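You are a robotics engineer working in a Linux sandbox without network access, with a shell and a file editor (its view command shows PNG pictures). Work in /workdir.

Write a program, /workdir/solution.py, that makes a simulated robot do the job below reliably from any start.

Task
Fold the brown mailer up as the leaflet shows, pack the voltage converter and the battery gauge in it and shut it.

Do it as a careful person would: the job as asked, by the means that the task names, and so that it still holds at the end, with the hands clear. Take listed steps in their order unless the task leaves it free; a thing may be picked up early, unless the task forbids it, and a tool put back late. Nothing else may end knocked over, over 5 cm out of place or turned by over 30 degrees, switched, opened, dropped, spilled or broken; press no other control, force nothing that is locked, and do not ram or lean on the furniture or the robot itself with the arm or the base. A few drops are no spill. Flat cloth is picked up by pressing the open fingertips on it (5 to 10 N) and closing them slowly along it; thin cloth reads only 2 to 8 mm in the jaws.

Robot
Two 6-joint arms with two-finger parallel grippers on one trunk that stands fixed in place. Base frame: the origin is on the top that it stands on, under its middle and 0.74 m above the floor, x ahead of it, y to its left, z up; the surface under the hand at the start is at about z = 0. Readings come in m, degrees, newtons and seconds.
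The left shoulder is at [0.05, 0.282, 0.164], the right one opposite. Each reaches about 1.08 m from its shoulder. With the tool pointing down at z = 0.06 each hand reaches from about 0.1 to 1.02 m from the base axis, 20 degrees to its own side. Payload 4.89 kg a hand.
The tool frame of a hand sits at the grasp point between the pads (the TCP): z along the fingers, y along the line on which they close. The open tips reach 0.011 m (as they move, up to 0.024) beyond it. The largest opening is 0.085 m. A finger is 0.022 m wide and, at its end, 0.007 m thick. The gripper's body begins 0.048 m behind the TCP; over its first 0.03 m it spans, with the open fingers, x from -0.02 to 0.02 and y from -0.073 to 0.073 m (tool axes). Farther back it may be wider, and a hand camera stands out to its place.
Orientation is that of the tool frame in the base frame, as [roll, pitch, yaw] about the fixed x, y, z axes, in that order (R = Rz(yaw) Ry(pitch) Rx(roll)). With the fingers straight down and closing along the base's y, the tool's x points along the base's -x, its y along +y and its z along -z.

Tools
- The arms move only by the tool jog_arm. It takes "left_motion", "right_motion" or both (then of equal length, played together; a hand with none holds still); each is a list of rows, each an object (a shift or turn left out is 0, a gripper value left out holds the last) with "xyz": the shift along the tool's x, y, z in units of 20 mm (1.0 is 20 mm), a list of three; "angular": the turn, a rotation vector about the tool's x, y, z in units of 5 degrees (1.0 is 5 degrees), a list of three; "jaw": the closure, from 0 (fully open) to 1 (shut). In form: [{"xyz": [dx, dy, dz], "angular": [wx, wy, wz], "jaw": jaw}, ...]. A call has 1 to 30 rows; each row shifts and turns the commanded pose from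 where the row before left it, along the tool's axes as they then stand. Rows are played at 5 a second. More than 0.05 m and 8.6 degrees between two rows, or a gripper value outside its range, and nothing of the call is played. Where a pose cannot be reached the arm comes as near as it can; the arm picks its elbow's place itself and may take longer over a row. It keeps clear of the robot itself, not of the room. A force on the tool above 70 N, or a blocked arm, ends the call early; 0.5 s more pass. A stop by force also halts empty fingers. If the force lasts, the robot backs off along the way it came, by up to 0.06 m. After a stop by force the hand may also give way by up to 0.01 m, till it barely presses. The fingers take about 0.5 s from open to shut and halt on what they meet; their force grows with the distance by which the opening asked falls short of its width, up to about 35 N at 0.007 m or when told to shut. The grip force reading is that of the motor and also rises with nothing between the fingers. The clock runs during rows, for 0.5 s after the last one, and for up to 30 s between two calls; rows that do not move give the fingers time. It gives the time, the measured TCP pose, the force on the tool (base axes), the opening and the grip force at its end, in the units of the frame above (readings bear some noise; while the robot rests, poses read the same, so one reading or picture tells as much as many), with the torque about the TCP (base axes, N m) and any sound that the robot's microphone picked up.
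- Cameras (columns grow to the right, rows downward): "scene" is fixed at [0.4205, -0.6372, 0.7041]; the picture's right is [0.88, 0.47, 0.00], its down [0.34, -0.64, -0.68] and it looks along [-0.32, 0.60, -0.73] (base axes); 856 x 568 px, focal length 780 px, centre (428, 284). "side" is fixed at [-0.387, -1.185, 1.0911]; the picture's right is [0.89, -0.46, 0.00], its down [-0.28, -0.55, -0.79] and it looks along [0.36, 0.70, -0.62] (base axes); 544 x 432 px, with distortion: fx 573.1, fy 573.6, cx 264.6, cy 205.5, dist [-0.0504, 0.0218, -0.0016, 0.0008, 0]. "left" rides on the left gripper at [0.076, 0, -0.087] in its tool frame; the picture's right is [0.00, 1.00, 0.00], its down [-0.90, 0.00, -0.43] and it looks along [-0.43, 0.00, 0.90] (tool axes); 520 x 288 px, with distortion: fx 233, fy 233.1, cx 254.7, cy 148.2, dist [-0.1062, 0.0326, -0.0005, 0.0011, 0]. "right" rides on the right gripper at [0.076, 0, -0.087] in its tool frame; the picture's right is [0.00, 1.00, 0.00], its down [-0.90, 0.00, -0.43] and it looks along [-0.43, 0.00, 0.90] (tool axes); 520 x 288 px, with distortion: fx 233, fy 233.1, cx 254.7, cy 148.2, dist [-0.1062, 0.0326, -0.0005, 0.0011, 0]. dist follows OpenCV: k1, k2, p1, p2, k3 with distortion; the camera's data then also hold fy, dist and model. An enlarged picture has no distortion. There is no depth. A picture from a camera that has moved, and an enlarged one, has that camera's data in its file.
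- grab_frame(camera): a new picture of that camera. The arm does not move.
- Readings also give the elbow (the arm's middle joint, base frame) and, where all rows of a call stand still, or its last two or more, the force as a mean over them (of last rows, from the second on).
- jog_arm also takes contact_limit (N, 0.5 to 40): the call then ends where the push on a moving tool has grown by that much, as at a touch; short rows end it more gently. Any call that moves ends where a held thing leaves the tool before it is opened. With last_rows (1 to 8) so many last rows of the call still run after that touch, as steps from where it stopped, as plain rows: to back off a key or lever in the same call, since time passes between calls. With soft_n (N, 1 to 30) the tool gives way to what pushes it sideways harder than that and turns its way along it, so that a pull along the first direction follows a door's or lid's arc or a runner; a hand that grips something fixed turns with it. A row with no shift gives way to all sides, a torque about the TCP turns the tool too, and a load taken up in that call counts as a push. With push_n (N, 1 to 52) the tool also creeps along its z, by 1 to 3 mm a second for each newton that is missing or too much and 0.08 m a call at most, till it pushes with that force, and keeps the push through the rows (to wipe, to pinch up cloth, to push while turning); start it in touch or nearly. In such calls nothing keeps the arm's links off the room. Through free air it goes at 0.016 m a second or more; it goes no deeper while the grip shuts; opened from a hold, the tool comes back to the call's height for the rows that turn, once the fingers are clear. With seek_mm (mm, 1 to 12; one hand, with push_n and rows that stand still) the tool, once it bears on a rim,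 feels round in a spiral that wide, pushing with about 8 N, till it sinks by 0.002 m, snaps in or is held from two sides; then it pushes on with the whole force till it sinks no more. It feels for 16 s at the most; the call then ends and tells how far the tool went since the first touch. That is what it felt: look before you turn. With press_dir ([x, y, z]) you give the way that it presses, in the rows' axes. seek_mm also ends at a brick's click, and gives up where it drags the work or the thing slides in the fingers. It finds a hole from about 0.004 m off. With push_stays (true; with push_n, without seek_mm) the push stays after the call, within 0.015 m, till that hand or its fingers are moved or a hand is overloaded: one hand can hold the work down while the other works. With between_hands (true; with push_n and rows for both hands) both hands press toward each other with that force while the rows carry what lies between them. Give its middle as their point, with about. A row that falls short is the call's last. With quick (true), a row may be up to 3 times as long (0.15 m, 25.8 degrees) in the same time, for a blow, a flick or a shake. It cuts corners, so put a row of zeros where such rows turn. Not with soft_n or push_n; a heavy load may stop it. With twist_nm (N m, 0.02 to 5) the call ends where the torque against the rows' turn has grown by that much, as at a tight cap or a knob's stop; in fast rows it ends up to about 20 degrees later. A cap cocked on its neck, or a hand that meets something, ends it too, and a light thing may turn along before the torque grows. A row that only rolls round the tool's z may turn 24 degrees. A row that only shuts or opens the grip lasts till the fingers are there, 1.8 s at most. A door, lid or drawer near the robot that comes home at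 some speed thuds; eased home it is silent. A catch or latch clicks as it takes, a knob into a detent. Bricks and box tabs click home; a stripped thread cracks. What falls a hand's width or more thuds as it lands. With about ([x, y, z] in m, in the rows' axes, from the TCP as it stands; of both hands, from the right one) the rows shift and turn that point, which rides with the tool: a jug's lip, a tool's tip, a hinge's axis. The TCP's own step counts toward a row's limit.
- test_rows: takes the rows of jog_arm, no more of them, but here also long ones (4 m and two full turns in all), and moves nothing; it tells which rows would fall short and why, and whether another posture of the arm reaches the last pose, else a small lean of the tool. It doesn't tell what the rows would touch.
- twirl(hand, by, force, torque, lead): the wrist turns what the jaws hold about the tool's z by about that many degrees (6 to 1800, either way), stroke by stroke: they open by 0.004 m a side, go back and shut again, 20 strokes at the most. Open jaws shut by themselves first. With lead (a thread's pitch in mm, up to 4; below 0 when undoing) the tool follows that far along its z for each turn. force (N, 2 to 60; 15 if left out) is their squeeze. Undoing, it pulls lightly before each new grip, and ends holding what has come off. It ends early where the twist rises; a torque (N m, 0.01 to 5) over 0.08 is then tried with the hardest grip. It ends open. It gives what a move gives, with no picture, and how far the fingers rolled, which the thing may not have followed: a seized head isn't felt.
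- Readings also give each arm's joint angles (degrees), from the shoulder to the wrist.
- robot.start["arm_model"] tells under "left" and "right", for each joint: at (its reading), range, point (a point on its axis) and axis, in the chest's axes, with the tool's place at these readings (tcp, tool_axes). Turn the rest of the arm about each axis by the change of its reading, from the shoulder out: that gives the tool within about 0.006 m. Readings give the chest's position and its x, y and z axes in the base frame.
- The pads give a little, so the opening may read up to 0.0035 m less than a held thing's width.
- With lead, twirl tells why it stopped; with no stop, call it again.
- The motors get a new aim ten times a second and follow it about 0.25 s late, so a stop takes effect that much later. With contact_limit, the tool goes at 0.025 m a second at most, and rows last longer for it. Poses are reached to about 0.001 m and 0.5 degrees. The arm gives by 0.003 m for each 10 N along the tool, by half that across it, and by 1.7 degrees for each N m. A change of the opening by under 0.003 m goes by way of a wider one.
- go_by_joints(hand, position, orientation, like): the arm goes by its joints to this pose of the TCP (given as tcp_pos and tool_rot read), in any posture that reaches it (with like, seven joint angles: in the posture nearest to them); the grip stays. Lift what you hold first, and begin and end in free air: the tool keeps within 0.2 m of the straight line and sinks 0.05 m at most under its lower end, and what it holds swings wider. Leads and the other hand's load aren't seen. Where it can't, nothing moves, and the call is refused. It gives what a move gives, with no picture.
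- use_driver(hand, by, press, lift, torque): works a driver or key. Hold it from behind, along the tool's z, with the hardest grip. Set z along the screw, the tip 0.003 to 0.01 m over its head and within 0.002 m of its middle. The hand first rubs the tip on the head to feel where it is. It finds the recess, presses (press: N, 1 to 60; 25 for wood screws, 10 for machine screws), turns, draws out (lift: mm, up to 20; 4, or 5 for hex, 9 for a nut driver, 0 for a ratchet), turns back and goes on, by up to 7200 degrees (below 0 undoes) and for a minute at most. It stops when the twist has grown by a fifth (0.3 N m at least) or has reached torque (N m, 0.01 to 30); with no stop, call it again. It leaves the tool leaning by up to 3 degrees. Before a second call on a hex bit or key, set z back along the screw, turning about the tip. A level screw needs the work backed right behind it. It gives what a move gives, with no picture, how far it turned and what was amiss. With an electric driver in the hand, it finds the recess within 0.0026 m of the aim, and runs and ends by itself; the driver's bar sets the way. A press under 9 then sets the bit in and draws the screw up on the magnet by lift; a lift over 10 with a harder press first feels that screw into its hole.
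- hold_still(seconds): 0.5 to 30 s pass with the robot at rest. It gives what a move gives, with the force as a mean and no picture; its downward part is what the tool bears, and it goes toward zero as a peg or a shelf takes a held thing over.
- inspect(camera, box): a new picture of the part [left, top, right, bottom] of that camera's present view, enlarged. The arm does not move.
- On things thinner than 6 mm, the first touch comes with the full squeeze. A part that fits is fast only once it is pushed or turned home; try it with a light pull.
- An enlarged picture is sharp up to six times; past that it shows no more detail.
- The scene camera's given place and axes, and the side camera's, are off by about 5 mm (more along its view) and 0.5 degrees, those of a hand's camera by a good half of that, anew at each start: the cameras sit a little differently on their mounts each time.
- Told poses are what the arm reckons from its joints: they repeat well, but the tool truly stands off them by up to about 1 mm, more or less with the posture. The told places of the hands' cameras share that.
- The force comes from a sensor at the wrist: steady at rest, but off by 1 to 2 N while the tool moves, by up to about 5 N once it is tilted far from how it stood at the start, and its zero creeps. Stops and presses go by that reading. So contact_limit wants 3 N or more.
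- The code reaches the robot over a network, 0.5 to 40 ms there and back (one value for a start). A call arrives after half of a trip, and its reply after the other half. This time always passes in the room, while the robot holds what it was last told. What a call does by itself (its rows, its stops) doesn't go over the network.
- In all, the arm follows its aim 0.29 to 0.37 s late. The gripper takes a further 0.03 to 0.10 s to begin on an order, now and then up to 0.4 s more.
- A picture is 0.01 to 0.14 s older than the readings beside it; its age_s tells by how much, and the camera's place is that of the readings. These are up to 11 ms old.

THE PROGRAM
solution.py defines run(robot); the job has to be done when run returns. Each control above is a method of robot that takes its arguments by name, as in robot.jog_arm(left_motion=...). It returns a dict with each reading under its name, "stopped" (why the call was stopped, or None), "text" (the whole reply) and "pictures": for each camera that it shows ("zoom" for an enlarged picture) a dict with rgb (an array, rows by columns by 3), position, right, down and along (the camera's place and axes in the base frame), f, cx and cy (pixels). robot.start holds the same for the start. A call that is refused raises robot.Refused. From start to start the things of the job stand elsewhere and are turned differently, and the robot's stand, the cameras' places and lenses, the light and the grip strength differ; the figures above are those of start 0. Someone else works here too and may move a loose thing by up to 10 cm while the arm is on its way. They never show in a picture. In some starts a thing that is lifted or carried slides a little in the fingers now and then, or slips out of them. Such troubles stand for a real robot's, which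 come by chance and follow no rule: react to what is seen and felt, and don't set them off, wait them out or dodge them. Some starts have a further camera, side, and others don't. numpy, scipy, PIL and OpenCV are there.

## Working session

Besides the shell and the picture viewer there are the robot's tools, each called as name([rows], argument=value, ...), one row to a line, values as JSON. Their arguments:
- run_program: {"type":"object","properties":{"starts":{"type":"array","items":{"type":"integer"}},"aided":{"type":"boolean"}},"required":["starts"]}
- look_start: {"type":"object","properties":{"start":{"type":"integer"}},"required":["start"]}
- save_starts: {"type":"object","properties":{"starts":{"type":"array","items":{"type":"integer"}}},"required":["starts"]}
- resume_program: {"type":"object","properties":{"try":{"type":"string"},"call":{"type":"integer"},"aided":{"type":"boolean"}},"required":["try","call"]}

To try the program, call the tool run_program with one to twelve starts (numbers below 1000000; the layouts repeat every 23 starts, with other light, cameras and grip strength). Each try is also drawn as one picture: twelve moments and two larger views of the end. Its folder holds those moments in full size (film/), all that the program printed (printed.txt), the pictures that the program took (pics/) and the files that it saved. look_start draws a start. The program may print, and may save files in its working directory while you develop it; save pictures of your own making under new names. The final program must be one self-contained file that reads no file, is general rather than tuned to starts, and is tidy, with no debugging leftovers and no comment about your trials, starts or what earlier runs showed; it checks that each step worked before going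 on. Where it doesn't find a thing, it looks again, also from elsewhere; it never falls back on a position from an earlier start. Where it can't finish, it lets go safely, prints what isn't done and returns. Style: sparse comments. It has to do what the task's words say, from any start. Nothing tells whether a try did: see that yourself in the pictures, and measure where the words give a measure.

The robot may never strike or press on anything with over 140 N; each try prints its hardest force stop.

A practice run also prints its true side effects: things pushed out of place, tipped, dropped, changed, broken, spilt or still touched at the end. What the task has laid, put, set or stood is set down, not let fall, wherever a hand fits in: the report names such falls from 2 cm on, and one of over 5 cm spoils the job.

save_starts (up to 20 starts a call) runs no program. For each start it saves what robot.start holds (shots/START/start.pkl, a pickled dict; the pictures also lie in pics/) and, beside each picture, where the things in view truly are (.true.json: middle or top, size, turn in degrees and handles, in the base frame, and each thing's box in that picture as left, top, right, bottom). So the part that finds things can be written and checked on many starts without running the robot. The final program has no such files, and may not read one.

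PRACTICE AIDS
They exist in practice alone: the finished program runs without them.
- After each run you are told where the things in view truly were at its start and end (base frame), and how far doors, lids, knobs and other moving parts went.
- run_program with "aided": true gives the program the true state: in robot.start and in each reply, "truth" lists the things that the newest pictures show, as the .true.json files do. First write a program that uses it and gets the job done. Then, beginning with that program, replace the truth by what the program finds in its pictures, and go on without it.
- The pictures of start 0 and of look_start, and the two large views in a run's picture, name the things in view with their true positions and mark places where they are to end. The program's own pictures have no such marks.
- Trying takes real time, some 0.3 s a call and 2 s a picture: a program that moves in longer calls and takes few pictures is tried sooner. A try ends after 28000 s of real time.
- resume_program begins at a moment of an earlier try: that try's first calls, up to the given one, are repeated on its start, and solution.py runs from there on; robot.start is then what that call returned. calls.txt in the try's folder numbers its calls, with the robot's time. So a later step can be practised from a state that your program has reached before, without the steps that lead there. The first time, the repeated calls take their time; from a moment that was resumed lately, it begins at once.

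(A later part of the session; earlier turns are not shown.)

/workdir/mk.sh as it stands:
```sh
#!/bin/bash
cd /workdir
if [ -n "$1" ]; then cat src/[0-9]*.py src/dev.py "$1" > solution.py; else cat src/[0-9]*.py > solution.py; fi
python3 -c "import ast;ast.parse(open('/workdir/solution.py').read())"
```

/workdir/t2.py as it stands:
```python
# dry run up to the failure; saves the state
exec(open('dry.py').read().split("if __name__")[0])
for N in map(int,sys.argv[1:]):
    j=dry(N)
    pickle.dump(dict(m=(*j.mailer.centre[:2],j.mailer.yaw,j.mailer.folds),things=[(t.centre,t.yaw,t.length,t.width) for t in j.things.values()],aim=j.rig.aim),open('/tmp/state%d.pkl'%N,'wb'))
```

```bash
cd /workdir; cat src/40_strokes.py; cat src/20_rig.py
```

```text
# ---- strokes of the hands

def tip_corner(R, jaw, direction):
    """The point of the fingertips' ends that lies farthest along a direction (tool frame)."""
    d = np.tanh(30 * (direction @ R))
    return vec(0.011 * d[0], (0.0425 * (1 - jaw) + 0.007) * d[1], reach_of(jaw))


def tip_at(point, R, direction, jaw=1.0):
    return pose_at(point, R, tip_corner(R, jaw, direction), jaw)


def carried(pose, source, target):
    """Where a hand that holds the mailer is once the mailer has gone from source to target."""
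    return target.at(*source.local(pose[0])), target.R @ source.R.T @ pose[1], pose[2]


def swung(pose, pivot, axis, degrees):
    R = turn(axis, degrees)
    return pivot + R @ (pose[0] - pivot), R @ pose[1], pose[2]


def push_arc(hinge, out, x, radii, angles, leans):
    """A fingertip behind a panel, driving it round its crease while the hand leans outward."""
    path = []
    for radius, a, lean in np.broadcast(radii, angles, leans):
        along, normal = cos(a) * out + sin(a) * Z, cos(a) * Z - sin(a) * out
        path.append(tip_at(hinge + radius * along - CARD / 2 * normal, upright(x, lean, out), normal if a > 90 else -out))
    return path


def press_paths(spots, away, height=0.03):
    """Ways to come down on a spot with the shut fingers, the wrist leaning away."""
    return [[tip_at(spot + z * Z, upright(turn(Z, roll) @ away, lean, turn(Z, way) @ away), -Z) for z in (height, 0.007, 0)]
            for lean in (12, 27) for way in (0, 45, -45, 90, -90) for spot in spots for roll in (0, 90, 180, 270)]


def top_paths(mailer, end, u, v, leans, slants):
    """Ways to come down on the top of a rolled wall."""
    out = end * mailer.u
    return [[pose_at(mailer.at(end * u, v, z), turn(mailer.u, slant) @ upright(x, lean, out), vec(0, 0, reach_of(1))) for z in (0.095, 0.072, 0.065)]
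            for lean in leans for slant in slants for x in (-mailer.v, mailer.v, out)]


def front_grips(mailer, end, leans):
    """Ways to pinch the front wall toward one end: above it and on it."""
    (R, shift), angle = mailer.frames()['front'], mailer.folds['front'] - mailer.folds['floor']
    along, spot = -R[:, 1], R @ vec(0.035 * end, -HINGE_V - 0.024, CARD / 2) + shift
    return [[pose_at(spot + back * along, turn(mailer.u, 90 - angle) @ upright(x * mailer.u, lean, end * mailer.u), vec(0, 0, 0.024), jaw)
             for back, jaw in ((0.055, jaw_for(0.03)), (0, jaw_for(0.03)), (0, 1.0))] for lean in leans for x in (end, -end)]


def pinchable(mailer):
    return mailer.folds['front'] > 45 and mailer.folds['lid'] < 66


def sliding_grips(mailer):
    """Ways to take hold of the mailer to slide it: by its front wall, else by pressing on its floor or its shut lid."""
    if pinchable(mailer):
        return [grip for lean in (0, 15, 28) for end in (1, -1) for grip in front_grips(mailer, end, [lean])]
    height = 0.06 * (mailer.folds['lid'] >= 66)
    return [path for away in (X, -X) for path in press_paths([mailer.at(0, 0, CARD + height)], away, 0.03 + height / 4)]


def pry_paths(mailer, u):
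    """Beside the flat front wall's edge, and up with it."""
    out = -mailer.v
    return [push_arc(mailer.at(u, -HINGE_V, CARD / 2), out, x, (0.0675, 0.06, 0.06), (6, 0, 50), 0) for x in (out, -out)]


def front_paths(mailer, end):
    """Under the raised front wall and over to the inside."""
    out, angles = -mailer.v, np.linspace(max(10, mailer.folds['front'] - 10), 138, 22)
    for u, x, lean in itertools.product((0.035, 0.06), (-out, out), (30, 18, 8)):
        hinge = mailer.at(end * u, -HINGE_V, CARD / 2)
        arc = push_arc(hinge, out, x, 0.05, angles, np.interp(angles, (0, 90, 138), (20, lean, 6)))
        yield [shifted(arc[0], 0.02 * out)] + arc


def back_paths(mailer, end):
    """Under the raised tuck flap, over to the front, then down the back wall to overbend its crease and off again."""
    out, first = mailer.v, max(4, mailer.folds['back'] - 6)
    for lean, u, x in itertools.product((28, 20, 12), (0.035, 0), (out, -out)):
        hinge, angles = mailer.at(u * end, HINGE_V, CARD / 2), np.linspace(first, 136, 28)
        radii = np.interp(angles, (first, first + 36), (0.2115 - 0.0235 * np.tan(np.radians(lean)), 0.198))
        arc = push_arc(hinge, out, x, radii, angles, np.interp(angles, (first, 35, 70, 120), (lean, lean, 30, 0)))
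        arc += push_arc(hinge, out, x, np.linspace(0.198, 0.048, 8), np.linspace(136, 126, 8), 10)
        angles = np.r_[130:163:4, 158:93:-8]
        arc += push_arc(hinge, out, x, 0.048, angles, np.interp(angles, (94, 126, 150), (30, 10, 0)))
        yield [shifted(arc[0], 0.02 * out + 0.004 * Z)] + arc + [shifted(arc[-1], 0.025 * out + 0.01 * Z)]


def finger_against(point, R, normal, toward, jaw):
    """A fingertip's side just touching a face; of open jaws, the finger that lies toward a direction."""
    y, thick = (0, 0.007) if jaw == 1 else (np.sign(toward @ R[:, 1]) * (0.0425 * (1 - jaw) + 0.0035), 0.0035)
    depth = abs(normal @ R[:, 0]) * 0.011 + abs(normal @ R[:, 1]) * thick
    return pose_at(point - depth * normal, R, vec(0, y, reach_of(jaw)), jaw)


# jaw, turn of the hand at the start and the end, lean outward and to the front at the start and the end, height
SWEEPS = {'front ear': [(1, (90, 90), (14, 0), (8, 14), 0.03), (1, (270, 270), (14, 10), (5, 28), 0.03), (1, (0, 90), (14, 0), (8, 14), 0.03)],
          'back ear': [(1, (0, 90), (42, 0), (15, 30), 0.022), (1, (270, 270), (42, 0), (10, 32), 0.022),
                       (0, (90, 90), (23, 0), (10, 28), 0.038), (0, (270, 270), (23, 0), (10, 35), 0.038)],
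          'wing': [(jaw, (roll, roll), (lean, 0), (8, 28), 0.108) for jaw, lean in ((0, 14), (1, 20)) for roll in (90, 270)]}


def sweep_paths(mailer, panel, last_angle):
    """Ways for a fingertip to sweep an ear or a wing round, from behind its wall to the inside, and to let it go."""
    name, end = panel
    side, out = -1 if name == 'front ear' else 1, end * mailer.u
    first_angle = min(0, mailer.folds[panel]) - 20
    angles = np.linspace(first_angle, last_angle, int((last_angle - first_angle) / 10) + 1)
    stages = [{panel: a} for a in angles]
    if name == 'wing':
        # The lid gives way to the push, first forward and then back.
        back, lid = mailer.folds['back'], mailer.folds['lid']
        for stage, a in zip(stages, angles):
            stage['back'] = np.interp(a, (0, 30, 100, 160), (back, 91, 91, 86))
            stage['lid'] = np.interp(a, (0, 45, 100, 160), (lid, max(lid, 6), max(lid, 5), lid / 2 - 3))
    frames = [mailer.folded(stage).frames()[panel] for stage in stages]
    for jaw, rolls, first, last, height in SWEEPS[name]:
        path = []
        for t, (R, shift) in zip(np.interp(angles, (40, 135), (0, 1)), frames):
            roll, lean, slant = vec(rolls[0], *first) * (1 - t) + vec(rolls[1], *last) * t
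            axes = turn(mailer.u, slant) @ upright(cos(roll) * out - sin(roll) * mailer.v, lean, out)
            point = R @ vec(end * (PANELS[panel][1] + 0.04 - 0.003 * t), side * (HINGE_V + height), 0) + shift
            path.append(finger_against(point, axes, R[:, 2], -out, jaw))
        yield [shifted(path[0], 0.008 * (out + side * mailer.v))] + path + path[-2:-10:-1] + [shifted(path[-9], 0.015 * out + 0.01 * Z)]


def roll_paths(mailer, end):
    for x, v, slant in ((-1, -0.008, 8), (-1, -0.01, 14), (-1, -0.005, 22), (1, -0.003, 29)):
        yield roll_path(mailer, end, x * mailer.v, v, slant)


def roll_path(mailer, end, x, v, slant):
    """The inner finger raises an end panel and drives it over the ears while the outer one backs it."""
    out = end * mailer.u
    keys = [(0.238, 0.012, 25, None)]
    keys += [(HINGE_U + 0.107 * cos(a) + 0.007, 0.0015 + 0.107 * sin(a), np.interp(a, (40, 85), (25, 15)), None) for a in range(10, 86, 5)]
    for a in range(0, 91, 10):
        u = 0.0845 - 0.046 * sin(a) + 0.0115 * cos(a)
        keys.append((u, 0.0605 + 0.046 * cos(a) + 0.0015 * sin(a), 15, max(u, np.interp(a, (70, 90), (0.098, 0.094)))))
    if mailer.folds['top', end] + mailer.folds['inner', end] > 55:
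        # A panel that has sprung back from a roll is taken between the open fingers.
        keys = [(0.097, 0.139, 35, 0.166), (0.063, 0.089, 35, 0.132), (0.022, 0.092, 35, 0.091), (0.032, 0.074, 24, 0.091)]
    keys += [(0.042, 0.054, 13, 0.091), (0.045, 0.045, 10, 0.0905), (0.047, 0.036, 6, 0.0905), (0.052, 0.03, 3, 0.0905),
             (0.06, 0.027, 0, 0.09), (0.067, 0.028, 0, 0.09), (0.074, 0.032, 0, 0.0897), (0.079, 0.034, 0, 0.0897)]
    path = []
    for u, z, lean, outer in keys:
        R = turn(mailer.u, slant) @ upright(x, lean, out)
        opening = 0 if outer is None else (outer - u) / cos(lean)
        jaw = jaw_for(opening)
        path.append(pose_at(mailer.at(end * u, v, z), R, vec(0, -np.sign(R[:, 1] @ out) * opening / 2, reach_of(jaw)), jaw))
    return path


def flap_paths(mailer, end, back, angles):
    """Pinches the flap from above, which draws the back wall to an angle, and turns the flap about its crease."""
    R, shift = mailer.folded({'back': back}).frames()['flap']
    along, hinge = R[:, 1], R @ vec(0.035 * end, 0.21, CARD / 2) + shift
    slant = np.degrees(np.arctan2(-along @ mailer.v, along[2]))
    for lean, x in itertools.product((10, 25, 0), (end, -end)):
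        axes = turn(mailer.u, slant) @ upright(x * mailer.u, lean, end * mailer.u)
        above, on = [pose_at(hinge + r * along, axes, vec(0, 0, reach_of(1)), jaw_for(0.076)) for r in (0.065, 0.02)]
        yield [above, on] + [swung((*on[:2], 1), hinge, mailer.u, a) for a in angles]


def shut_paths(mailer, end):
    for u, x in itertools.product((0.01, 0.025, 0.04), (end, -end)):
        yield shut_path(mailer, end * u, x * mailer.u)


def shut_path(mailer, u, x):
    """The front finger folds the flap, the rear one drives the lid; together they tuck the flap in."""
    def face(name, v, lid, flap):
        wall = np.interp(flap, (rest - 20, rest + 20), (min(mailer.folds['back'], 89) - 3, 91))
        R, shift = mailer.folded({'back': wall, 'lid': lid, 'flap': flap}).frames()[name]
        return R @ vec(u, v, 0) + shift, -R[:, 2]

    first, rest, path = mailer.folds['lid'], mailer.folds['flap'], []
    keys = [(first, flap, 0.042, -25) for flap in np.linspace(rest - 20, 95, 10)]
    keys += [(lid, np.interp(lid, (0, 35), (95, 118)), np.interp(lid, (0, 60, 74), (0.042, 0.034, 0.02)), np.interp(lid, (0, 74), (-25, 30)))
             for lid in np.linspace(first, 74, 11)[1:]]
    for lid, flap, reach, slant in keys:
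        R = turn(mailer.u, slant) @ upright(x)
        back = np.sign(R[:, 1] @ mailer.v) * R[:, 1]
        (point, normal), (hinge, rear) = face('flap', 0.21 + reach, lid, flap), face('lid', 0.11, lid, flap)
        point = point + 0.007 * back * (normal @ back > 0)
        opening = np.clip((hinge - point) @ rear / (back @ rear), 0.045 if flap < 90 else 0.02, 0.07)
        path.append(pose_at(point + opening / 2 * back, R, vec(0, 0, reach_of(jaw_for(opening))), jaw_for(opening)))
    reach = (point + opening * back - hinge) @ np.cross(rear, mailer.u) * -1
    for t in np.linspace(0.125, 1, 8):
        lid, opening = 74 + 12 * t, 0.06
        R = turn(mailer.u, 30 - 22 * t) @ upright(x)
        back = np.sign(R[:, 1] @ mailer.v) * R[:, 1]
        point = face('lid', 0.11 + abs(reach), lid, 90)[0]
        path.append(pose_at(point - opening / 2 * back, R, vec(0, 0, reach_of(jaw_for(opening))), jaw_for(opening)))
    return path


def square_paths(mailer, end):
    """Ways to push the front wall of the shut mailer upright."""
    for lean, x in itertools.product((12, 0, 25), (end * mailer.u, -end * mailer.u, mailer.v, -mailer.v)):
        yield [tip_at(mailer.at(0.025 * end, -HINGE_V - away, 0.042), upright(x, lean, -mailer.v), mailer.v) for away in (0.03, 0.014, -0.004)]


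def thing_grips(thing, slants):
    """Ways to grip a block across its width: above it and on it."""
    for spare, lean, side, x, slant in itertools.product((0.024, 0.012), (12, 22, 30, 40), (1, -1), (1, -1), slants):
        R, jaw = turn(thing.along, slant) @ upright(x * thing.along, lean, side * thing.along), jaw_for(thing.width + spare)
        height = 0.0065 + 0.011 * sin(lean) + 0.015 * abs(sin(slant))
        on = pose_at(thing.centre + height * Z, R, vec(0, 0, reach_of(jaw_for(thing.width))), jaw)
        yield [shifted(on, 0.06 * Z), on]


def set_down(grip, thing, spot, height):
    """The poses that lower a gripped block from a height to a spot."""
    R = turn(Z, spot.yaw - thing.yaw)
    down = spot.centre + R @ (grip[0] - thing.centre), R @ grip[1], jaw_for(thing.width + 0.004)
    return [shifted(down, height * Z), down]


def slots(mailer, thing, ends):
    """Where a block may lie across the mailer toward these ends."""
    return [Block(mailer.at(end * (0.048 - 0.6 * thing.width), 0.004, 0), mailer.yaw + yaw, thing.length, thing.width)
            for end in ends for yaw in (90, -90)]


# ---- the arms

NARROW, TRIES = 0.005, 2500  # the least room on a route, and how many random poses are tried to find one


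def around_shoulder(hand, path, bulge):
    """Bends a straight path into an arc about the arm's first axis."""
    axis = vec(0.06, 0.42 * SIDE[hand], 0)
    t = np.linspace(0, 1, len(path))
    (x0, y0, _), (x1, y1, _) = path[0][0] - axis, path[-1][0] - axis
    radius = np.interp(t, (0, 1), np.hypot((x0, x1), (y0, y1))) + bulge * np.sin(np.pi * t)
    angle = np.interp(t, (0, 1), np.arctan2((y0, y1), (x0, x1)))
    return [(axis + vec(r * np.cos(a), r * np.sin(a), p[2]), R, jaw) for r, a, (p, R, jaw) in zip(radius, angle, path)]


def random_route(ends, rooms, free, tries):
    """Two trees of poses grow from the ends toward random poses, and toward each other, till they meet."""
    def mark(pose):
        return np.append(pose[0], 0.06 * pose[1])

    def grow(side, target):
        branch = trees[side][np.linalg.norm(marks[side] - mark(target), axis=1).argmin()]
        steps = between(branch[-1], target, 0.04, 18)
        pose = (*steps[0][:2], branch[-1][2] if len(steps) > 1 else target[2])
        if not free([branch[-1], pose], NARROW if len(branch) > 1 else min(NARROW, rooms[side])):
            return None
        trees[side].append(branch + [pose])
        marks[side].append(mark(pose))
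        return len(steps) - 1

    trees, marks, chance = [[[pose]] for pose in ends], [[mark(pose)] for pose in ends], np.random.default_rng(0)
    for side in np.arange(tries) % 2:
        p, R, jaw = ends[side]
        axes = upright(turn(Z, chance.normal(0, 90)) @ R[:, 0], chance.uniform(0, 40), turn(Z, chance.uniform(0, 360)) @ X)
        left = grow(side, (p + chance.uniform((-0.25, -0.25, 0), 0.25), axes, jaw)) is not None
        while left:
            left = grow(1 - side, trees[side][-1][-1])
            if left == 0:
                way, path = trees[0][-1] + trees[1][-1][::-1], [0]
                while path[-1] < len(way) - 1:
                    path.append(next((k for k in range(len(way) - 1, path[-1] + 1, -1) if free([way[path[-1]], way[k]], NARROW)), path[-1] + 1))
                return [way[k] for k in path]
    return None


class Rig:
    """Keeps the commanded poses and turns paths of poses into rows."""

    def __init__(self, robot):
        self.robot, self.reading, self.clicks, self.barred = robot, robot.start, 0, []
        self.aim = {h: (*self.measured(h), jaw_for(robot.start[h + '_opening'])) for h in SIDE}

    def measured(self, hand):
        return vec(*self.reading[hand + '_tcp_pos']), Rotation.from_euler('xyz', self.reading[hand + '_tool_rot'], True).as_matrix()

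    def force(self, hand):
        return vec(*self.reading[hand + '_force'])

    def opening(self, hand):
        return self.reading[hand + '_opening']

    def rows(self, hand, path):
        rows, (p, R, _) = [], self.aim[hand]
        for q, S, jaw in path:
            rows.append({'xyz': (R.T @ (q - p) / 0.02).tolist(), 'angular': (np.degrees(rotvec(R.T @ S)) / 5).tolist(),
                         'jaw': float(np.clip(jaw, 0, 1))})
            p, R = q, S
        return rows

    def play(self, paths, carrying=False, **options):
        """Plays a path for one hand or both; False if that was stopped on the way."""
        count = max(map(len, paths.values()))
        paths = {h: list(path) + [path[-1]] * (count - len(path)) for h, path in paths.items()}
        first = 0
        while first < count:
            part = {h: path[first:first + 30] for h, path in paths.items()}
            self.reading = self.robot.jog_arm(**{h + '_motion': self.rows(h, path) for h, path in part.items()}, **options)
            self.aim.update({h: path[-1] for h, path in part.items()})
            self.clicks += 'click' in self.reading['text']
            stop = self.reading['stopped']
            short = not stop and re.search(r'(left|right) hand out of reach.*?row (\d+)', self.reading['text'])
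            if short and np.linalg.norm(self.measured(short[1])[0] - self.aim[short[1]][0]) > 0.008:
                self.barred += [(*pose[0], 0.012) for pose in part.get(short[1], [])[int(short[2]) - 1:][:1]]
                self.resync(short[1])
                raise Cramped('a hand cannot reach its place')
            if not stop:
                first += 30
                continue
            row = re.search(r'row (\d+)', stop)
            done = min(count - 1, first + (int(row[1]) - 1 if row else 0))
            self.aim = {h: (*self.measured(h), paths[h][done][2] if h in paths else self.aim[h][2]) for h in SIDE}
            if carrying or 'left the tool' not in stop:
                return False
            # Card that was only brushed by both pads counts as let go, too.
            first = done + 1
            rest = {h: through([self.aim[h], path[min(first, count - 1)]], step=0.01) + path[first + 1:] for h, path in paths.items()}
            return self.play(rest, **options)
        return True

    def go(self, hand, *poses, step=0.04, swing=8.0, **options):
        return self.play({hand: through([self.aim[hand], *poses], step=step, swing=swing)}, **options)

    def move(self, hand, *poses, **options):
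        if not self.go(hand, *poses, **options):
            raise Trouble(f"the {hand} hand was stopped: {self.reading['stopped']}")

    def grip(self, hand, jaw, rows=2):
        self.play({hand: [(*self.aim[hand][:2], jaw)] * rows})

    def touch(self, hand, shift, force=4.0, step=0.002):
        """Moves till the tool meets something; True if it did."""
        return not self.go(hand, shifted(self.aim[hand], shift), step=step, contact_limit=force)

    def press(self, hand, force):
        """Bears down with this force till the hand is next moved."""
        pose = self.aim[hand]
        self.play({hand: [pose] * 6}, push_n=force, push_stays=True, press_dir=(pose[1].T @ -Z).tolist())
        self.resync(hand)

    def wait(self, seconds):
        self.reading = self.robot.hold_still(seconds=seconds)

    def bodies(self, hand):
        return bulk(hand, [self.aim[hand]])

    def route(self, hand, goal, hard, load=None, tries=TRIES, start=None, bodies=None):
        """A path to the goal that keeps clear of everything, or None; narrow ones are taken in short steps."""
        ends, bodies = (start or self.aim[hand], goal), self.bodies(OTHER[hand]) if bodies is None else bodies

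        def free(path, need):
            return clearance(hand, path[:1] + through(path, step=0.012, swing=4), hard, bodies, load, need) >= need

        def raised(pose, height, along_tool):
            return shifted(pose, max(0, height - pose[0][2]) * (pose[1][:, 2] / min(-0.7, pose[1][2, 2]) if along_tool else Z))

        rooms = [clearance(hand, [pose], hard, bodies, load) - 0.002 for pose in ends]
        for margin, height in itertools.product((0.02, 0.01, NARROW), (0, 0.06, 0.11, 0.16, 0.22, 0.3)):
            exits = [[p for p in (raised(pose, height, False), raised(pose, height, True)) if free([pose, p], min(margin, room))][:1]
                     for pose, room in zip(ends, rooms)]
            for a, b, bulge, extra in itertools.product(*exits, (None, 0, -0.05, 0.08), (0, 360)):
                middle = [a] + between(a, b, 0.03, 7, extra)
                middle = middle if bulge is None else around_shoulder(hand, middle, bulge)
                if free(middle, margin):
                    return through([ends[0]] + middle + [goal], step=0.04 if margin > NARROW else 0.012)
        path = random_route(ends, rooms, free, tries)
        return path and through(path, step=0.012, swing=4)

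    def travel(self, hand, goal, hard, load=None):
        path = self.route(hand, goal, hard, load)
        if path is None:
            raise Cramped(f'the {hand} hand finds no free way')
        if not self.play({hand: path + [goal]}, carrying=load is not None):
            raise Trouble(f"the {hand} hand was stopped on its way: {self.reading['stopped']}")
        self.resync(hand)
        if np.linalg.norm(self.aim[hand][0] - goal[0]) > 0.0015:
            self.move(hand, goal)
            self.resync(hand)

    def resync(self, hand):
        """In free air the hand stands where it is aimed."""
        self.aim[hand] = (*self.measured(hand), self.aim[hand][2])
```

```bash
cd /workdir; cat e.py; cat src/dev.py; cat lg.sh tt.sh; cat tv.py mkres.py b1.py st.py dry.py
```

```text
import sys, traceback
LIMIT = 5
_run = run
def fs(folds, ref=None, tol=0):
    return ' '.join('%s=%.0f' % (short(k), v) for k, v in folds.items() if (abs(v - ref[k]) > tol if ref else abs(v) > 1.5))
class Dev(Job):
    n = 0; troubles = 0
    def log(s, *a): print('[%d] t=%.0f' % (s.robot.n, s.rig.reading['time']), *a, flush=True)
    def truth(s): return s.robot.mailer() if s.robot.box else None
    def err(s, m):
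        t = s.truth()
        return (*(t.local(m.centre)[:2] * 1000), wrap(m.yaw - t.yaw)) if t else (0, 0, 0)
    def dump(s, tag, views, prior, **more):
        t = s.truth(); s.n += 1
        pickle.dump(dict(tag=tag, views=[(v.name, {**v.picture, 'rgb': cv2.imencode('.png', v.rgb)[1]}, v.aims) for v in views], mounts={k: v.copy() for k, v in s.mounts.items()},
                         prior=prior and (*prior.centre[:2], prior.yaw, prior.folds), truth=t and (*t.centre[:2], t.yaw, t.folds), wood=s.bench and s.bench.wood, **more), open('d%02d_%s.pkl' % (s.n, tag), 'wb'))
    def snap(s, hand):
        v = Job.snap(s, hand); v.aims = dict(s.rig.aim); s.recent = (getattr(s, 'recent', []) + [v])[-8:]; return v
    def survey(s):
        Job.survey(s); b = s.bench
        s.dump('survey', s.recent, s.mailer, bench=dict(wood=b.wood, depth=b.depth, leaflet=b.leaflet), tray=b.tray and (b.tray.centre, b.tray.yaw, b.tray.length, b.tray.width), things=[(t.centre, t.yaw, t.length, t.width) for t in s.things.values()])
        s.log('survey err %.1f %.1f %.1f' % s.err(s.mailer), 'agree %.2f' % agreement(s.recent, s.mailer), 'leaf', np.round(b.leaflet, 2), b.depth, 'things', len(s.things))
    def locate(s, scans=()):
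        prior = s.mailer
        try: views = Job.locate(s, scans)
        except Trouble as e:
            s.log('LOCATE FAILED'); s.dump('locate', s.recent, prior, scans=scans); raise
        s.dump('locate', views, prior, scans=scans)
        t = s.truth(); m = s.mailer
        if not t: s.log('  seen', m.centre[:2], '%.0f' % m.yaw, 'agree %.2f' % agreement(views, m), fs(m.folds, prior.folds, 2)); return views
        e = s.err(m); bad = max(map(abs, e)) > 3; T = {k: v for k, v in t.folds.items() if isinstance(k, str) or k[0] not in WALL or k[1] in s.open_ends() or k[0] == 'outer'}
        s.log('  seen err %.1f %.1f %.1f' % e, 'BAD' * bool(bad), 'moved %.0f %.0f %.0f' % s.err(prior), 'agree %.2f' % agreement(views, m), '| true', fs(T, prior.folds, 5), '| est', fs({k: m.folds[k] for k in T}, T, 6))
        return views
    def confirm(s, hand):
        prior = s.mailer; n = s.robot.n
        try: Job.confirm(s, hand)
        finally:
            e = s.err(prior)
            if s.robot.n > n: s.dump('confirm', s.recent[-1:], prior)
            if max(map(abs, e)) > 4: s.log('  confirm: truly off %.1f %.1f %.1f' % e)
    def slide(s, place, hand, path):
        s.log('  slide', hand, place.centre[:2], place.yaw); Job.slide(s, place, hand, path)
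    def arrange(s, f):
        t = time.process_time(); w, h, p = Job.arrange(s, f)
        s.log('  plan', h, w.end, 'room %.0f' % (1000 * w.choose(h, s.mailer, s.room(), s.bench, -1, .02)[0]), [[q is k for q in st.paths].index(True) for st, k in zip(w.steps, p)], 'cpu %.0f' % (time.process_time() - t)); return w, h, p
    def note_thing(s, thing, seen, score):
        T = [t for t in s.robot.truth if t['name'] in ('voltage converter', 'battery gauge')]
        s.dump('thing', s.recent[-1:], s.mailer, thing=(thing.centre, thing.yaw, thing.length, thing.width), true=T)
        f = lambda b: b and T and min(((np.linalg.norm(b.centre[:2] - t['centre'][:2]).round(4), ((b.centre[:2] - t['centre'][:2]) @ turn(Z, t['yaw'])[:2, :2] * 1000).round().astype(int).tolist(), round(wrap(b.yaw - t['yaw'], 180))) for t in T))[1:]
        s.log('  thing', f(thing), 'close %.2f' % score, f(seen))
    def take_stock(s):
        n = s.robot.n
        try: Job.take_stock(s)
        finally:
            if s.robot.n > n:
                s.dump('stock', s.recent, s.mailer); s.log('  stock', [t.centre[:2].round(3).tolist() for t in s.things.values()], [round(u * 1000) for u in s.packed.values()])
    def do(s, name, step, done, scans):
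        def logged():
            s.log(name)
            try: step()
            except Trouble as e:
                s.troubles += 1
                if s.troubles > LIMIT: raise RuntimeError(str(e))
                raise
        Job.do(s, name, logged, done, scans)
def run(robot):
    out = sys.stdout; sys.stdout = open('log.txt', 'w')
    robot = Spy(robot); job = Dev(robot)
    try:
        job.survey()
        for step in job.steps(): job.do(*step)
        msg = 'DONE'
    except Exception as e:
        print(' < '.join('%s:%d' % (x.name, x.lineno) for x in traceback.extract_tb(e.__traceback__)[::-1][:5])); msg = 'FAIL %r' % e
    t = job.truth(); job.log(msg, t and fs(t.folds)); sys.stdout = out; print(msg)


# ======== dev only
import time, pickle
QUIET = True
np.set_printoptions(precision=4, suppress=True, linewidth=160)
def tname(n):
    w = n[13:].split()
    s = {'left': -1, 'right': 1}.get(w[0])
    rest = ' '.join(w[1:] if s else w)
    key = {'front wall': 'front', 'back wall': 'back', 'lid': 'lid', 'tuck flap': 'flap', 'outer wall': 'outer', 'wall top': 'top', 'inner wall': 'inner', 'lid wing': 'wing'}.get(rest, rest)
    return (key, s) if s else key
def short(k): return k if isinstance(k, str) else ''.join(w[0] for w in k[0].split()) + '+-'[k[1] < 0]
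class Spy:
    """robot proxy that keeps the newest truth"""
    def __init__(s, robot):
        s._r = robot; s.start = robot.start; s.Refused = robot.Refused; s.truth = robot.start.get('truth', []); s.folds = {}; s.n = 0; s.box = None
        s._take(robot.start)
    def _take(s, r):
        if r.get('truth'):
            s.truth = r['truth']
            for t in s.truth:
                if t['name'] == 'brown mailer': s.box = t
                elif 'now' in t and t['name'].startswith('brown mailer'): s.folds[tname(t['name'])] = t['now']
    def __getattr__(s, name):
        def f(**kw):
            r = getattr(s._r, name)(**kw); s.n += 1; s._take(r)
            if r.get('stopped') and not (kw.get('contact_limit', 99) < 10 and 'changed by' in r['stopped']): print('   [%d] stop: %s' % (s.n, r['stopped'][11:75]))
            if name not in ('grab_frame', 'inspect') and s.box:
                m = s.mailer()
                with open('trace.txt', 'a') as o:
                    print(s.n, '%.0f' % r['time'], name[0], ' '.join('%s=%s' % (k[:9], v if not isinstance(v, list) else len(v)) for k, v in kw.items() if k != 'press_dir').replace('left_moti', 'L').replace('right_mot', 'R'), 'STOP' * bool(r.get('stopped')),
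                          *['| %s %s o%.1f F%s' % (h[0], (m.local(vec(*r[h + '_tcp_pos'])) * 1000).round(1).tolist(), r[h + '_opening'] * 1000, (vec(*r[h + '_force']) @ m.R).round(1).tolist()) for h in SIDE if r[h + '_tcp_pos'][2] < .33],
                          '| box', *s.box['centre'], s.box['yaw'], s.box['tilt'], ' '.join('%s=%.0f' % (short(k), v) for k, v in s.folds.items() if abs(v) > 1.5), file=o)
            if name == 'jog_arm':
                extra = [l for l in r['text'].split('\n') if not l.startswith(('time', 'left_', 'right_', 'chest', 'left joints', 'right joints', 'stopped'))]
                extra = [l for l in extra if not l.startswith('stopped') and 'the commanded pose' not in l and 'stops so far' not in l]
                if extra: print('   [%d]' % s.n, str(extra)[:200])
                if 'leant' in r['text'] or 'out of reach' in r['text']:
                    for h in SIDE: print('    ', h, r[h + '_tcp_pos'], r[h + '_tool_rot'], 'elbow', r[h + '_elbow'])
            return r
        return f
    def mailer(s):
        t = s.box['tilt'] if 3 < s.folds.get('back', 0) < 65 and s.box['tilt'] > 2 else 0
        return Mailer(*(vec(*s.box['centre']) - turn(Z, s.box['yaw'])[:, 1] * HINGE_V * (1 - cos(t)))[:2], s.box['yaw'], {**s.folds, 'floor': -t})
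    def thing(s, name): return next((t for t in s.truth if t['name'] == name), None)
def tell(rig, tag, *cams):
    s = rig.robot
    for c in cams: s.grab_frame(camera=c)
    m = s.mailer()
    print('[%d] t=%.0f %s' % (s.n, rig.reading['time'], tag), s.box['centre'], s.box['yaw'], 'tilt', s.box['tilt'], ' '.join('%s=%.0f' % (short(k), v) for k, v in s.folds.items() if abs(v) > 1.5 and not (isinstance(k, tuple) and k[0] != 'wing' and abs(v - 90) < 7 and QUIET)),
          '|', *['%s F%s' % (h[0], (rig.force(h) @ m.R).round(1)) for h in SIDE])
    return m


def why(hand, path, hard, bodies=NOTHING):
    up, lo, slack = arm_balls(hand, path); own = hand_balls(path)
    apart = np.linalg.norm(own[:, PADS:, None, :3] - up[:, None, :, :3], axis=3) - own[:, PADS:, None, 3] - up[:, None, :, 3]
    x, y, z, r = np.hstack([own[:, PADS:], lo, up]).T
    t = {'reach': slack, 'self': apart.min(), 'table': (z - r).min() + .01, 'behind': (x - r).min() + ELBOW_ROOM[0], 'beside': ELBOW_ROOM[1] - (abs(y) + r).max()}
    for n, p in (('hand', own), ('lower', lo), ('upper', up)):
        for k, b in (('post', POST), ('room', hard), ('other', bodies)): t[n + '-' + k] = gap(p, b)
    n = min(t, key=t.get); return '%s %.0f' % (n, t[n] * 1000)
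def explain(works, room, place=None):
    for w in works:
        for h in w.hands:
            pl = place or w.mailer; out = []
            for st in w.steps:
                who = h if st.leading else OTHER[h]; hard = np.vstack([room, placed(st.tall, w.mailer, pl)])
                P = [[carried(p, w.mailer, pl) for p in sampled(path)] for path in st.paths]
                k = int(np.argmax([min(r, clearance(who, p, hard)) for r, p in zip(st.rooms, P)]))
                out.append('%s#%d card %.0f %s' % (who[0], k, st.rooms[k] * 1000, why(who, P[k], hard)))
            print('  end', w.end, 'space %.0f' % (1000 * gap(placed(w.space, w.mailer, pl), np.vstack([room, POST]))), ' ; '.join(out))
#!/bin/bash
# lg.sh run [from] [width]: the lines of a log that tell of something unusual
python3 - "$@" <<'PY'
import sys,re
run=sys.argv[1]; a=int(sys.argv[2]) if len(sys.argv)>2 else 0; w=int(sys.argv[3]) if len(sys.argv)>3 else 130; b=int(sys.argv[4]) if len(sys.argv)>4 else 10**6
n=0; last=None; out=[]
for l in open('runs/%s/log.txt'%run):
    l=l.rstrip(); m=re.match(r' *\[(\d+)\]',l)
    if m: n=int(m[1])
    if n<a or n>b: continue
    l=re.sub(r",? ?'hardest press[^']*'",'',l); l=re.sub(r' t=\d+','',l); l=re.sub(r' +',' ',l); l=re.sub(r' cpu \d+','',l).strip()
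    l=re.sub(r'(t[+-]=(8\d|90|79) i[+-]=(9\d|100))|be[+-]=-[23]\d','',l); l=re.sub(r' +',' ',l)
    l=l.replace('out of reach, approached as far as the arm can','OOR').replace('the force on the tool ','F ')
    if re.search(r'stops so far|confirm agree|^File|Traceback|heard: click|run_path|\] \[\]$|^\^|^raise |changed by as much|held thing left',l): continue
    if re.match(r'\[\d+\] [a-z]*ing[a-z ]*$',l): continue
    m=re.match(r'\[\d+\] seen err (\S+) (\S+) (\S+) moved (\S+) (\S+) (\S+) agree (\S+) \| true(.*)\| est(.*)',l)
    if m and max(abs(float(x)) for x in m.groups()[:3])<2 and max(abs(float(x)) for x in m.groups()[3:6])<8 and float(m[7])>.2 and not m[9].strip(): continue
    if l.startswith('[') and ' slide ' in l: l=l[:l.index(']')+1]+' slide'
    k=re.sub(r'[-\d.]+','',l)
    if k==last and not 'plan' in l: continue
    last=k; out.append(l[:w])
s=''
for l in out:
    l=re.sub(r'^(\[\d+\]) plan (.)\w+ (\S+) room (\S+) \[(.*)\]',lambda m:'%s P %s%s r%s %s'%(m[1],m[2],m[3],m[4],m[5].replace(' ','')),l)
    s+=(' ; ' if (' P ' in l or l.endswith('slide')) and s else '\n')+l
print(s.strip())
PY
#!/bin/bash
# tt.sh run from to [width]
awk -v a=$2 -v b=$3 '$1>=a && $1<=b' runs/$1/trace.txt | sed -E 's/ be[+-]=-[23][0-9]//g; s/contact_l/cl/; s/seconds=//; s/, /,/g; s/ 0.002 / /; s/\| box/|/' | cut -c1-${4:-230}
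"""helpers to load vision dumps"""
import glob, os, sys
exec(open('/tmp/S.py').read())
def load(p):
    d=pickle.load(open(p,'rb')); mounts=d['mounts']; views=[]
    for name,pic,aims in d['views']:
        pic=dict(pic); pic['rgb']=cv2.imdecode(pic['rgb'],1)
        views.append(View(name,pic,np.vstack([POST,ARM_FEET,*[all_balls(h,[a]) for h,a in aims.items()]]),mounts))
    M=lambda t: t and Mailer(*t)
    return d,views,M(d['prior']),M(d['truth'])
def bench_of(p):
    d=pickle.load(open(os.path.dirname(p)+'/d01_survey.pkl','rb'))
    b=Bench.__new__(Bench); b.__dict__.update(d['bench']); b.tray=Block(*d['tray']); return b
"""mkres.py RUN DUMP body.py : builds solution.py that restores the job's state from a dump and runs body(job)"""
import sys,pickle,base64,glob,os
run,n,body=sys.argv[1:4]
d=pickle.load(open(glob.glob('runs/%s/d%02d_*.pkl'%(run,int(n)))[0],'rb')); s=pickle.load(open('runs/%s/d01_survey.pkl'%run,'rb'))
blob=base64.b64encode(pickle.dumps(dict(mounts=d['mounts'],prior=d['prior'],truth=d['truth'],bench=s['bench'],tray=s['tray'],things=s['things']))).decode()
open('/tmp/tail.py','w').write(open('e.py').read()+'''
import base64
D=pickle.loads(base64.b64decode(%r))
'''%blob+open(body).read()+'''
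def run(robot):
    out = sys.stdout; sys.stdout = open('log.txt', 'w')
    robot = Spy(robot); job = Dev(robot); job.mounts.update(D['mounts']); job.n = 100
    job.bench = b = Bench.__new__(Bench); b.__dict__.update(D['bench']); b.tray = Block(*D['tray'])
    job.fixed = np.vstack([b.leaflet_balls(), b.tray.balls(.006, .006, hollow=True)])
    job.mailer = Mailer(*D['truth']); robot.folds = {**D['truth'][3], **robot.folds}; robot.folds.pop('floor')
    try:
        body(job); msg = 'DONE'
    except Exception as e:
        print(' < '.join('%s:%d' % (x.name, x.lineno) for x in traceback.extract_tb(e.__traceback__)[::-1][:5])); msg = 'FAIL %r' % e
    t = job.truth(); job.log(msg, t and fs(t.folds)); sys.stdout = out; print(msg)
''')
os.system('./mk.sh /tmp/tail.py')
def body(job):
    rig = job.rig; job.packed = {1: 0, 2: 0}
    job.mailer = Mailer(*D['prior'])
    def sweep(hand, panel, path, rest):
        job.travel(hand, path[0]); m = job.mailer
        for k in range(1, len(path) - 9, 3):
            rig.move(hand, *path[k:min(k + 3, len(path) - 9)], step=.01); job.robot.grab_frame(camera=hand)
            t = job.truth(); f = t.folds
            print(k, (rig.force(hand) @ m.R).round(1), 'w %.0f lid %.0f back %.0f' % (f[panel], f['lid'], f['back']), 'dyaw %.0f' % wrap(t.yaw - m.yaw), job.robot.box['tilt'])
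        job.expect({panel: rest}); rig.wait(4); rig.move(hand, *path[-9:])
    job.sweep = sweep
    job.do(*job.steps()[-3])
exec(open('/workdir/dry.py').read().split("if __name__")[0]); exec(open('/workdir/draw.py').read())
def state(N):
    s=pickle.load(open('/tmp/state%d.pkl'%N,'rb')); b=bench_of(B[N]); th=[Block(*t) for t in s['things']]
    room=np.vstack([b.leaflet_balls(),b.tray.balls(.006,.006,hollow=True)]+[t.balls(.009,.011) for t in th])
    return Mailer(*s['m']),b,room,th
"""offline dry run on the surveyed benches: no pictures, nominal folds"""
import sys, traceback
exec(open('/workdir/solution.py').read())
from fake import Fake
B=pickle.load(open('benches.pkl','rb'))
L=pickle.load(open('layouts.pkl','rb'))
fit_mailer=lambda v,m,s:m
class Dry(Job):
    def snap(s,hand): return None
    def confirm(s,hand): pass
    def look(s,hand,*a,**k):
        s.snap=lambda h:1; r=Job.look(s,hand,*a,**k)
        if not r: s.out.append('NOLOOK')
        return r
    def locate(s,scans=()): s.look_round(s.mailer.at(0,.02,.05),-s.mailer.v,(40,30,20,8))
    def take_stock(s): pass
    def lock_tab(s,*a): return True
    def pry_front(s):
        _,hand,(press,pry)=s.arrange(pry_works); s.hold_down(OTHER[hand],press,32,pry[0]); s.travel(hand,pry[0]); s.expect({'front':17})
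    def pinch(s,hand,path): s.rig.move(hand,path[1]); s.rig.grip(hand,1)
    def slide(s,place,hand,path):
        s.out.append('->%s(%.0f,%.0f,%.0f)'%(hand[0],*place.centre[:2]*100,place.yaw)); s.rig.press=lambda *a:0; Job.slide(s,place,hand,path)
    def arrange(s,f):
        w,h,p=Job.arrange(s,f); r=w.choose(h,s.mailer,s.room(),s.bench,-1,.02)[0]
        s.out.append('%s%s%.0f'%(h[0].upper(),'-0+'[w.end+1],r*1000)); return w,h,p
    def carry_thing(s,thing,spots,height):
        hand,grip,spot=s.transfer(thing,spots,height); s.travel(hand,grip[0]); b=thing.balls(.009,.01); del s.things[thing.size]
        s.load=np.column_stack([(b[:,:3]-grip[1][0])@grip[1][1],b[:,3]]); s.travel(hand,set_down(grip[1],thing,spot,height)[0]); s.load=None
        if s.in_mailer(spot): s.packed[thing.size]=s.mailer.local(spot.centre)[0]
        s.out.append('[%s (%.0f,%.0f)]'%(hand[0],*spot.centre[:2]*100)); return spot
def dry(n):
    f=Fake(n); j=Dry(f); o=B[n]; j.out=[]; t=time.time()
    for h in SIDE: f.put(h,REST[h])
    j.rig=Rig(f); j.rig.touch=lambda hand,shift,**k: j.rig.go(hand,shifted(j.rig.aim[hand],shift*.5))
    go=j.rig.go; j.rig.go=lambda *a,contact_limit=None,**k: go(*a,**k)
    op=j.rig.opening; j.rig.opening=lambda h: .0095 if j.rig.aim[h][2]==1 and abs(abs(j.mailer.local(j.rig.aim[h][0])[0])-.085)<.006 else op(h)
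    j.mailer=Mailer(*o['m']); j.bench=b=Bench.__new__(Bench); b.__dict__.update(o['bench']); b.tray=Block(*o['tray'])
    j.fixed=np.vstack([b.leaflet_balls(),b.tray.balls(.006,.006,hollow=True)]); j.things={z:Block(L[n][k][:2],L[n][k][3],*z) for z,k in zip(SIZES,('voltage converter','battery gauge'))}
    try:
        for name,step,done,scans in j.steps():
            j.out.append('| '+name.split()[0][:2]+name.split()[-1][:2])
            j.shunned=[]
            while not done():
                try: step()
                except Cramped as e:
                    j.out.append('CRAMPED(%s)'%str(e)[4:20]); j.shunned.append(j.mailer)
                    if len(j.shunned)>2: raise
                j.clear_off()
                if scans: j.locate()
    except Trouble as e: j.out.append('FAIL '+str(e)+' @'+'<'.join(x.name for x in traceback.extract_tb(e.__traceback__)[::-1][1:4]))
    print(n,'(%.0f,%.0f,%.0f)'%(o['m'][0]*100,o['m'][1]*100,o['m'][2]),*j.out,'cpu %.0f t %.0f'%(time.time()-t,f.t),flush=True)
    return j
if __name__=='__main__':
    for n in map(int,sys.argv[1:]): dry(n)
```

```bash
cd /workdir; export OMP_NUM_THREADS=1; ./mk.sh e0.py; cp solution.py /tmp/S.py; sed -i "s#/workdir/solution.py#/tmp/S.py#" dry.py t2.py; (python3 dry.py 15 17 19 > /tmp/dry_a.txt 2>&1 &) ; cat runs/060_start39/log.txt | cut -c1-200 | head -40; ./tt.sh 060_start39 60 100 200 | head -50
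```

```text
[24] t=58 survey err -0.3 0.3 -0.3 agree 0.26 leaf [0.4 0.1 2. ] [-0.05  0.63] things 2
[24] t=58 clearing the work place
[27] t=80   thing ([1, 1], -1) close 0.75 ([1, 0], -1)
[39] t=108 prying up the front wall
[39] t=108   slide left [0.1403 0.1722] -101.25021864825645
[61] t=172   seen err 0.7 0.6 -0.6  moved -34 -12 9 agree 0.30 | true  | est 
prying up the front wall: the hands find no room to work
[70] t=196   seen err 0.3 0.5 -0.6  moved 1 1 -1 agree 0.31 | true  | est 
[70] t=196 prying up the front wall
prying up the front wall: the hands find no room to work
[76] t=218   seen err 0.5 0.7 -0.6  moved 0 1 -1 agree 0.31 | true  | est 
[76] t=218 prying up the front wall
prying up the front wall: the hands find no room to work
[83] t=242   seen err 0.4 0.6 -0.6  moved 0 1 -1 agree 0.31 | true  | est 
[83] t=242 prying up the front wall
prying up the front wall: the hands find no room to work
[91] t=266   seen err 0.6 0.4 -0.6  moved 0 1 -1 agree 0.31 | true  | est 
[91] t=266 prying up the front wall
prying up the front wall: the hands find no room to work
[98] t=289   seen err 0.6 0.5 -0.6  moved 1 0 -1 agree 0.31 | true  | est 
[98] t=289 prying up the front wall
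logged:2076 < do:1916 < do:2078 < run:2084
[98] t=289 FAIL RuntimeError('the hands find no room to work') 
60 171 j R=25  | 0.14 0.136 -110.0 0 
61 172 j R=1  | 0.14 0.136 -110.0 0 
62 177 j L=19  | l [13.5,26.6,280.4] o85.1 F[-0.2,0.0,0.5] | 0.14 0.136 -110.0 0 
64 182 j L=19  | 0.14 0.136 -110.0 0 
65 183 j L=1  | 0.14 0.136 -110.0 0 
66 189 j R=25  | r [87.2,10.8,269.9] o85.1 F[-0.7,0.8,-0.7] | 0.14 0.136 -110.0 0 
67 189 j R=1  | r [84.3,12.8,266.7] o85.1 F[-0.5,0.1,-0.2] | 0.14 0.136 -110.0 0 
69 195 j R=25  | 0.14 0.136 -110.0 0 
70 196 j R=1  | 0.14 0.136 -110.0 0 
71 202 j L=19  | l [13.6,28.5,281.2] o85.1 F[-0.1,0.4,1.0] | 0.14 0.136 -110.0 0 
73 207 j L=19  | 0.14 0.136 -110.0 0 
74 212 j R=25  | r [83.6,12.7,266.1] o85.1 F[-0.5,0.7,-0.9] | 0.14 0.136 -110.0 0 
76 218 j R=25  | 0.14 0.136 -110.0 0 
77 224 j L=19  | l [14.2,29.0,279.8] o85.1 F[0.8,0.3,0.4] | 0.14 0.136 -110.0 0 
78 225 j L=1  | l [13.9,27.9,280.8] o85.1 F[0.6,-0.1,0.5] | 0.14 0.136 -110.0 0 
80 230 j L=19  | 0.14 0.136 -110.0 0 
81 236 j R=25  | r [83.5,13.5,268.1] o85.1 F[-0.3,0.1,-0.3] | 0.14 0.136 -110.0 0 
83 242 j R=25  | 0.14 0.136 -110.0 0 
84 247 j L=19  | l [13.5,28.1,281.3] o85.1 F[0.7,0.5,0.3] | 0.14 0.136 -110.0 0 
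86 252 j L=19  | 0.14 0.136 -110.0 0 
87 258 j R=25  | r [86.0,11.5,267.1] o85.1 F[-0.4,-0.0,-0.6] | 0.14 0.136 -110.0 0 
88 259 j R=1  | r [83.9,12.7,267.0] o85.1 F[0.0,-0.4,-0.3] | 0.14 0.136 -110.0 0 
90 265 j R=25  | 0.14 0.136 -110.0 0 
91 266 j R=1  | 0.14 0.136 -110.0 0 
92 271 j L=19  | l [13.5,26.9,281.8] o85.1 F[0.7,-0.4,0.5] | 0.14 0.136 -110.0 0 
94 276 j L=19  | 0.14 0.136 -110.0 0 
95 282 j R=25  | r [83.4,12.9,265.6] o85.1 F[-0.0,0.1,-0.4] | 0.14 0.136 -110.0 0 
96 283 j R=1  | r [84.4,12.8,267.4] o85.1 F[-0.3,-0.1,-1.3] | 0.14 0.136 -110.0 0 
98 289 j R=25  | 0.14 0.136 -110.0 0 
```

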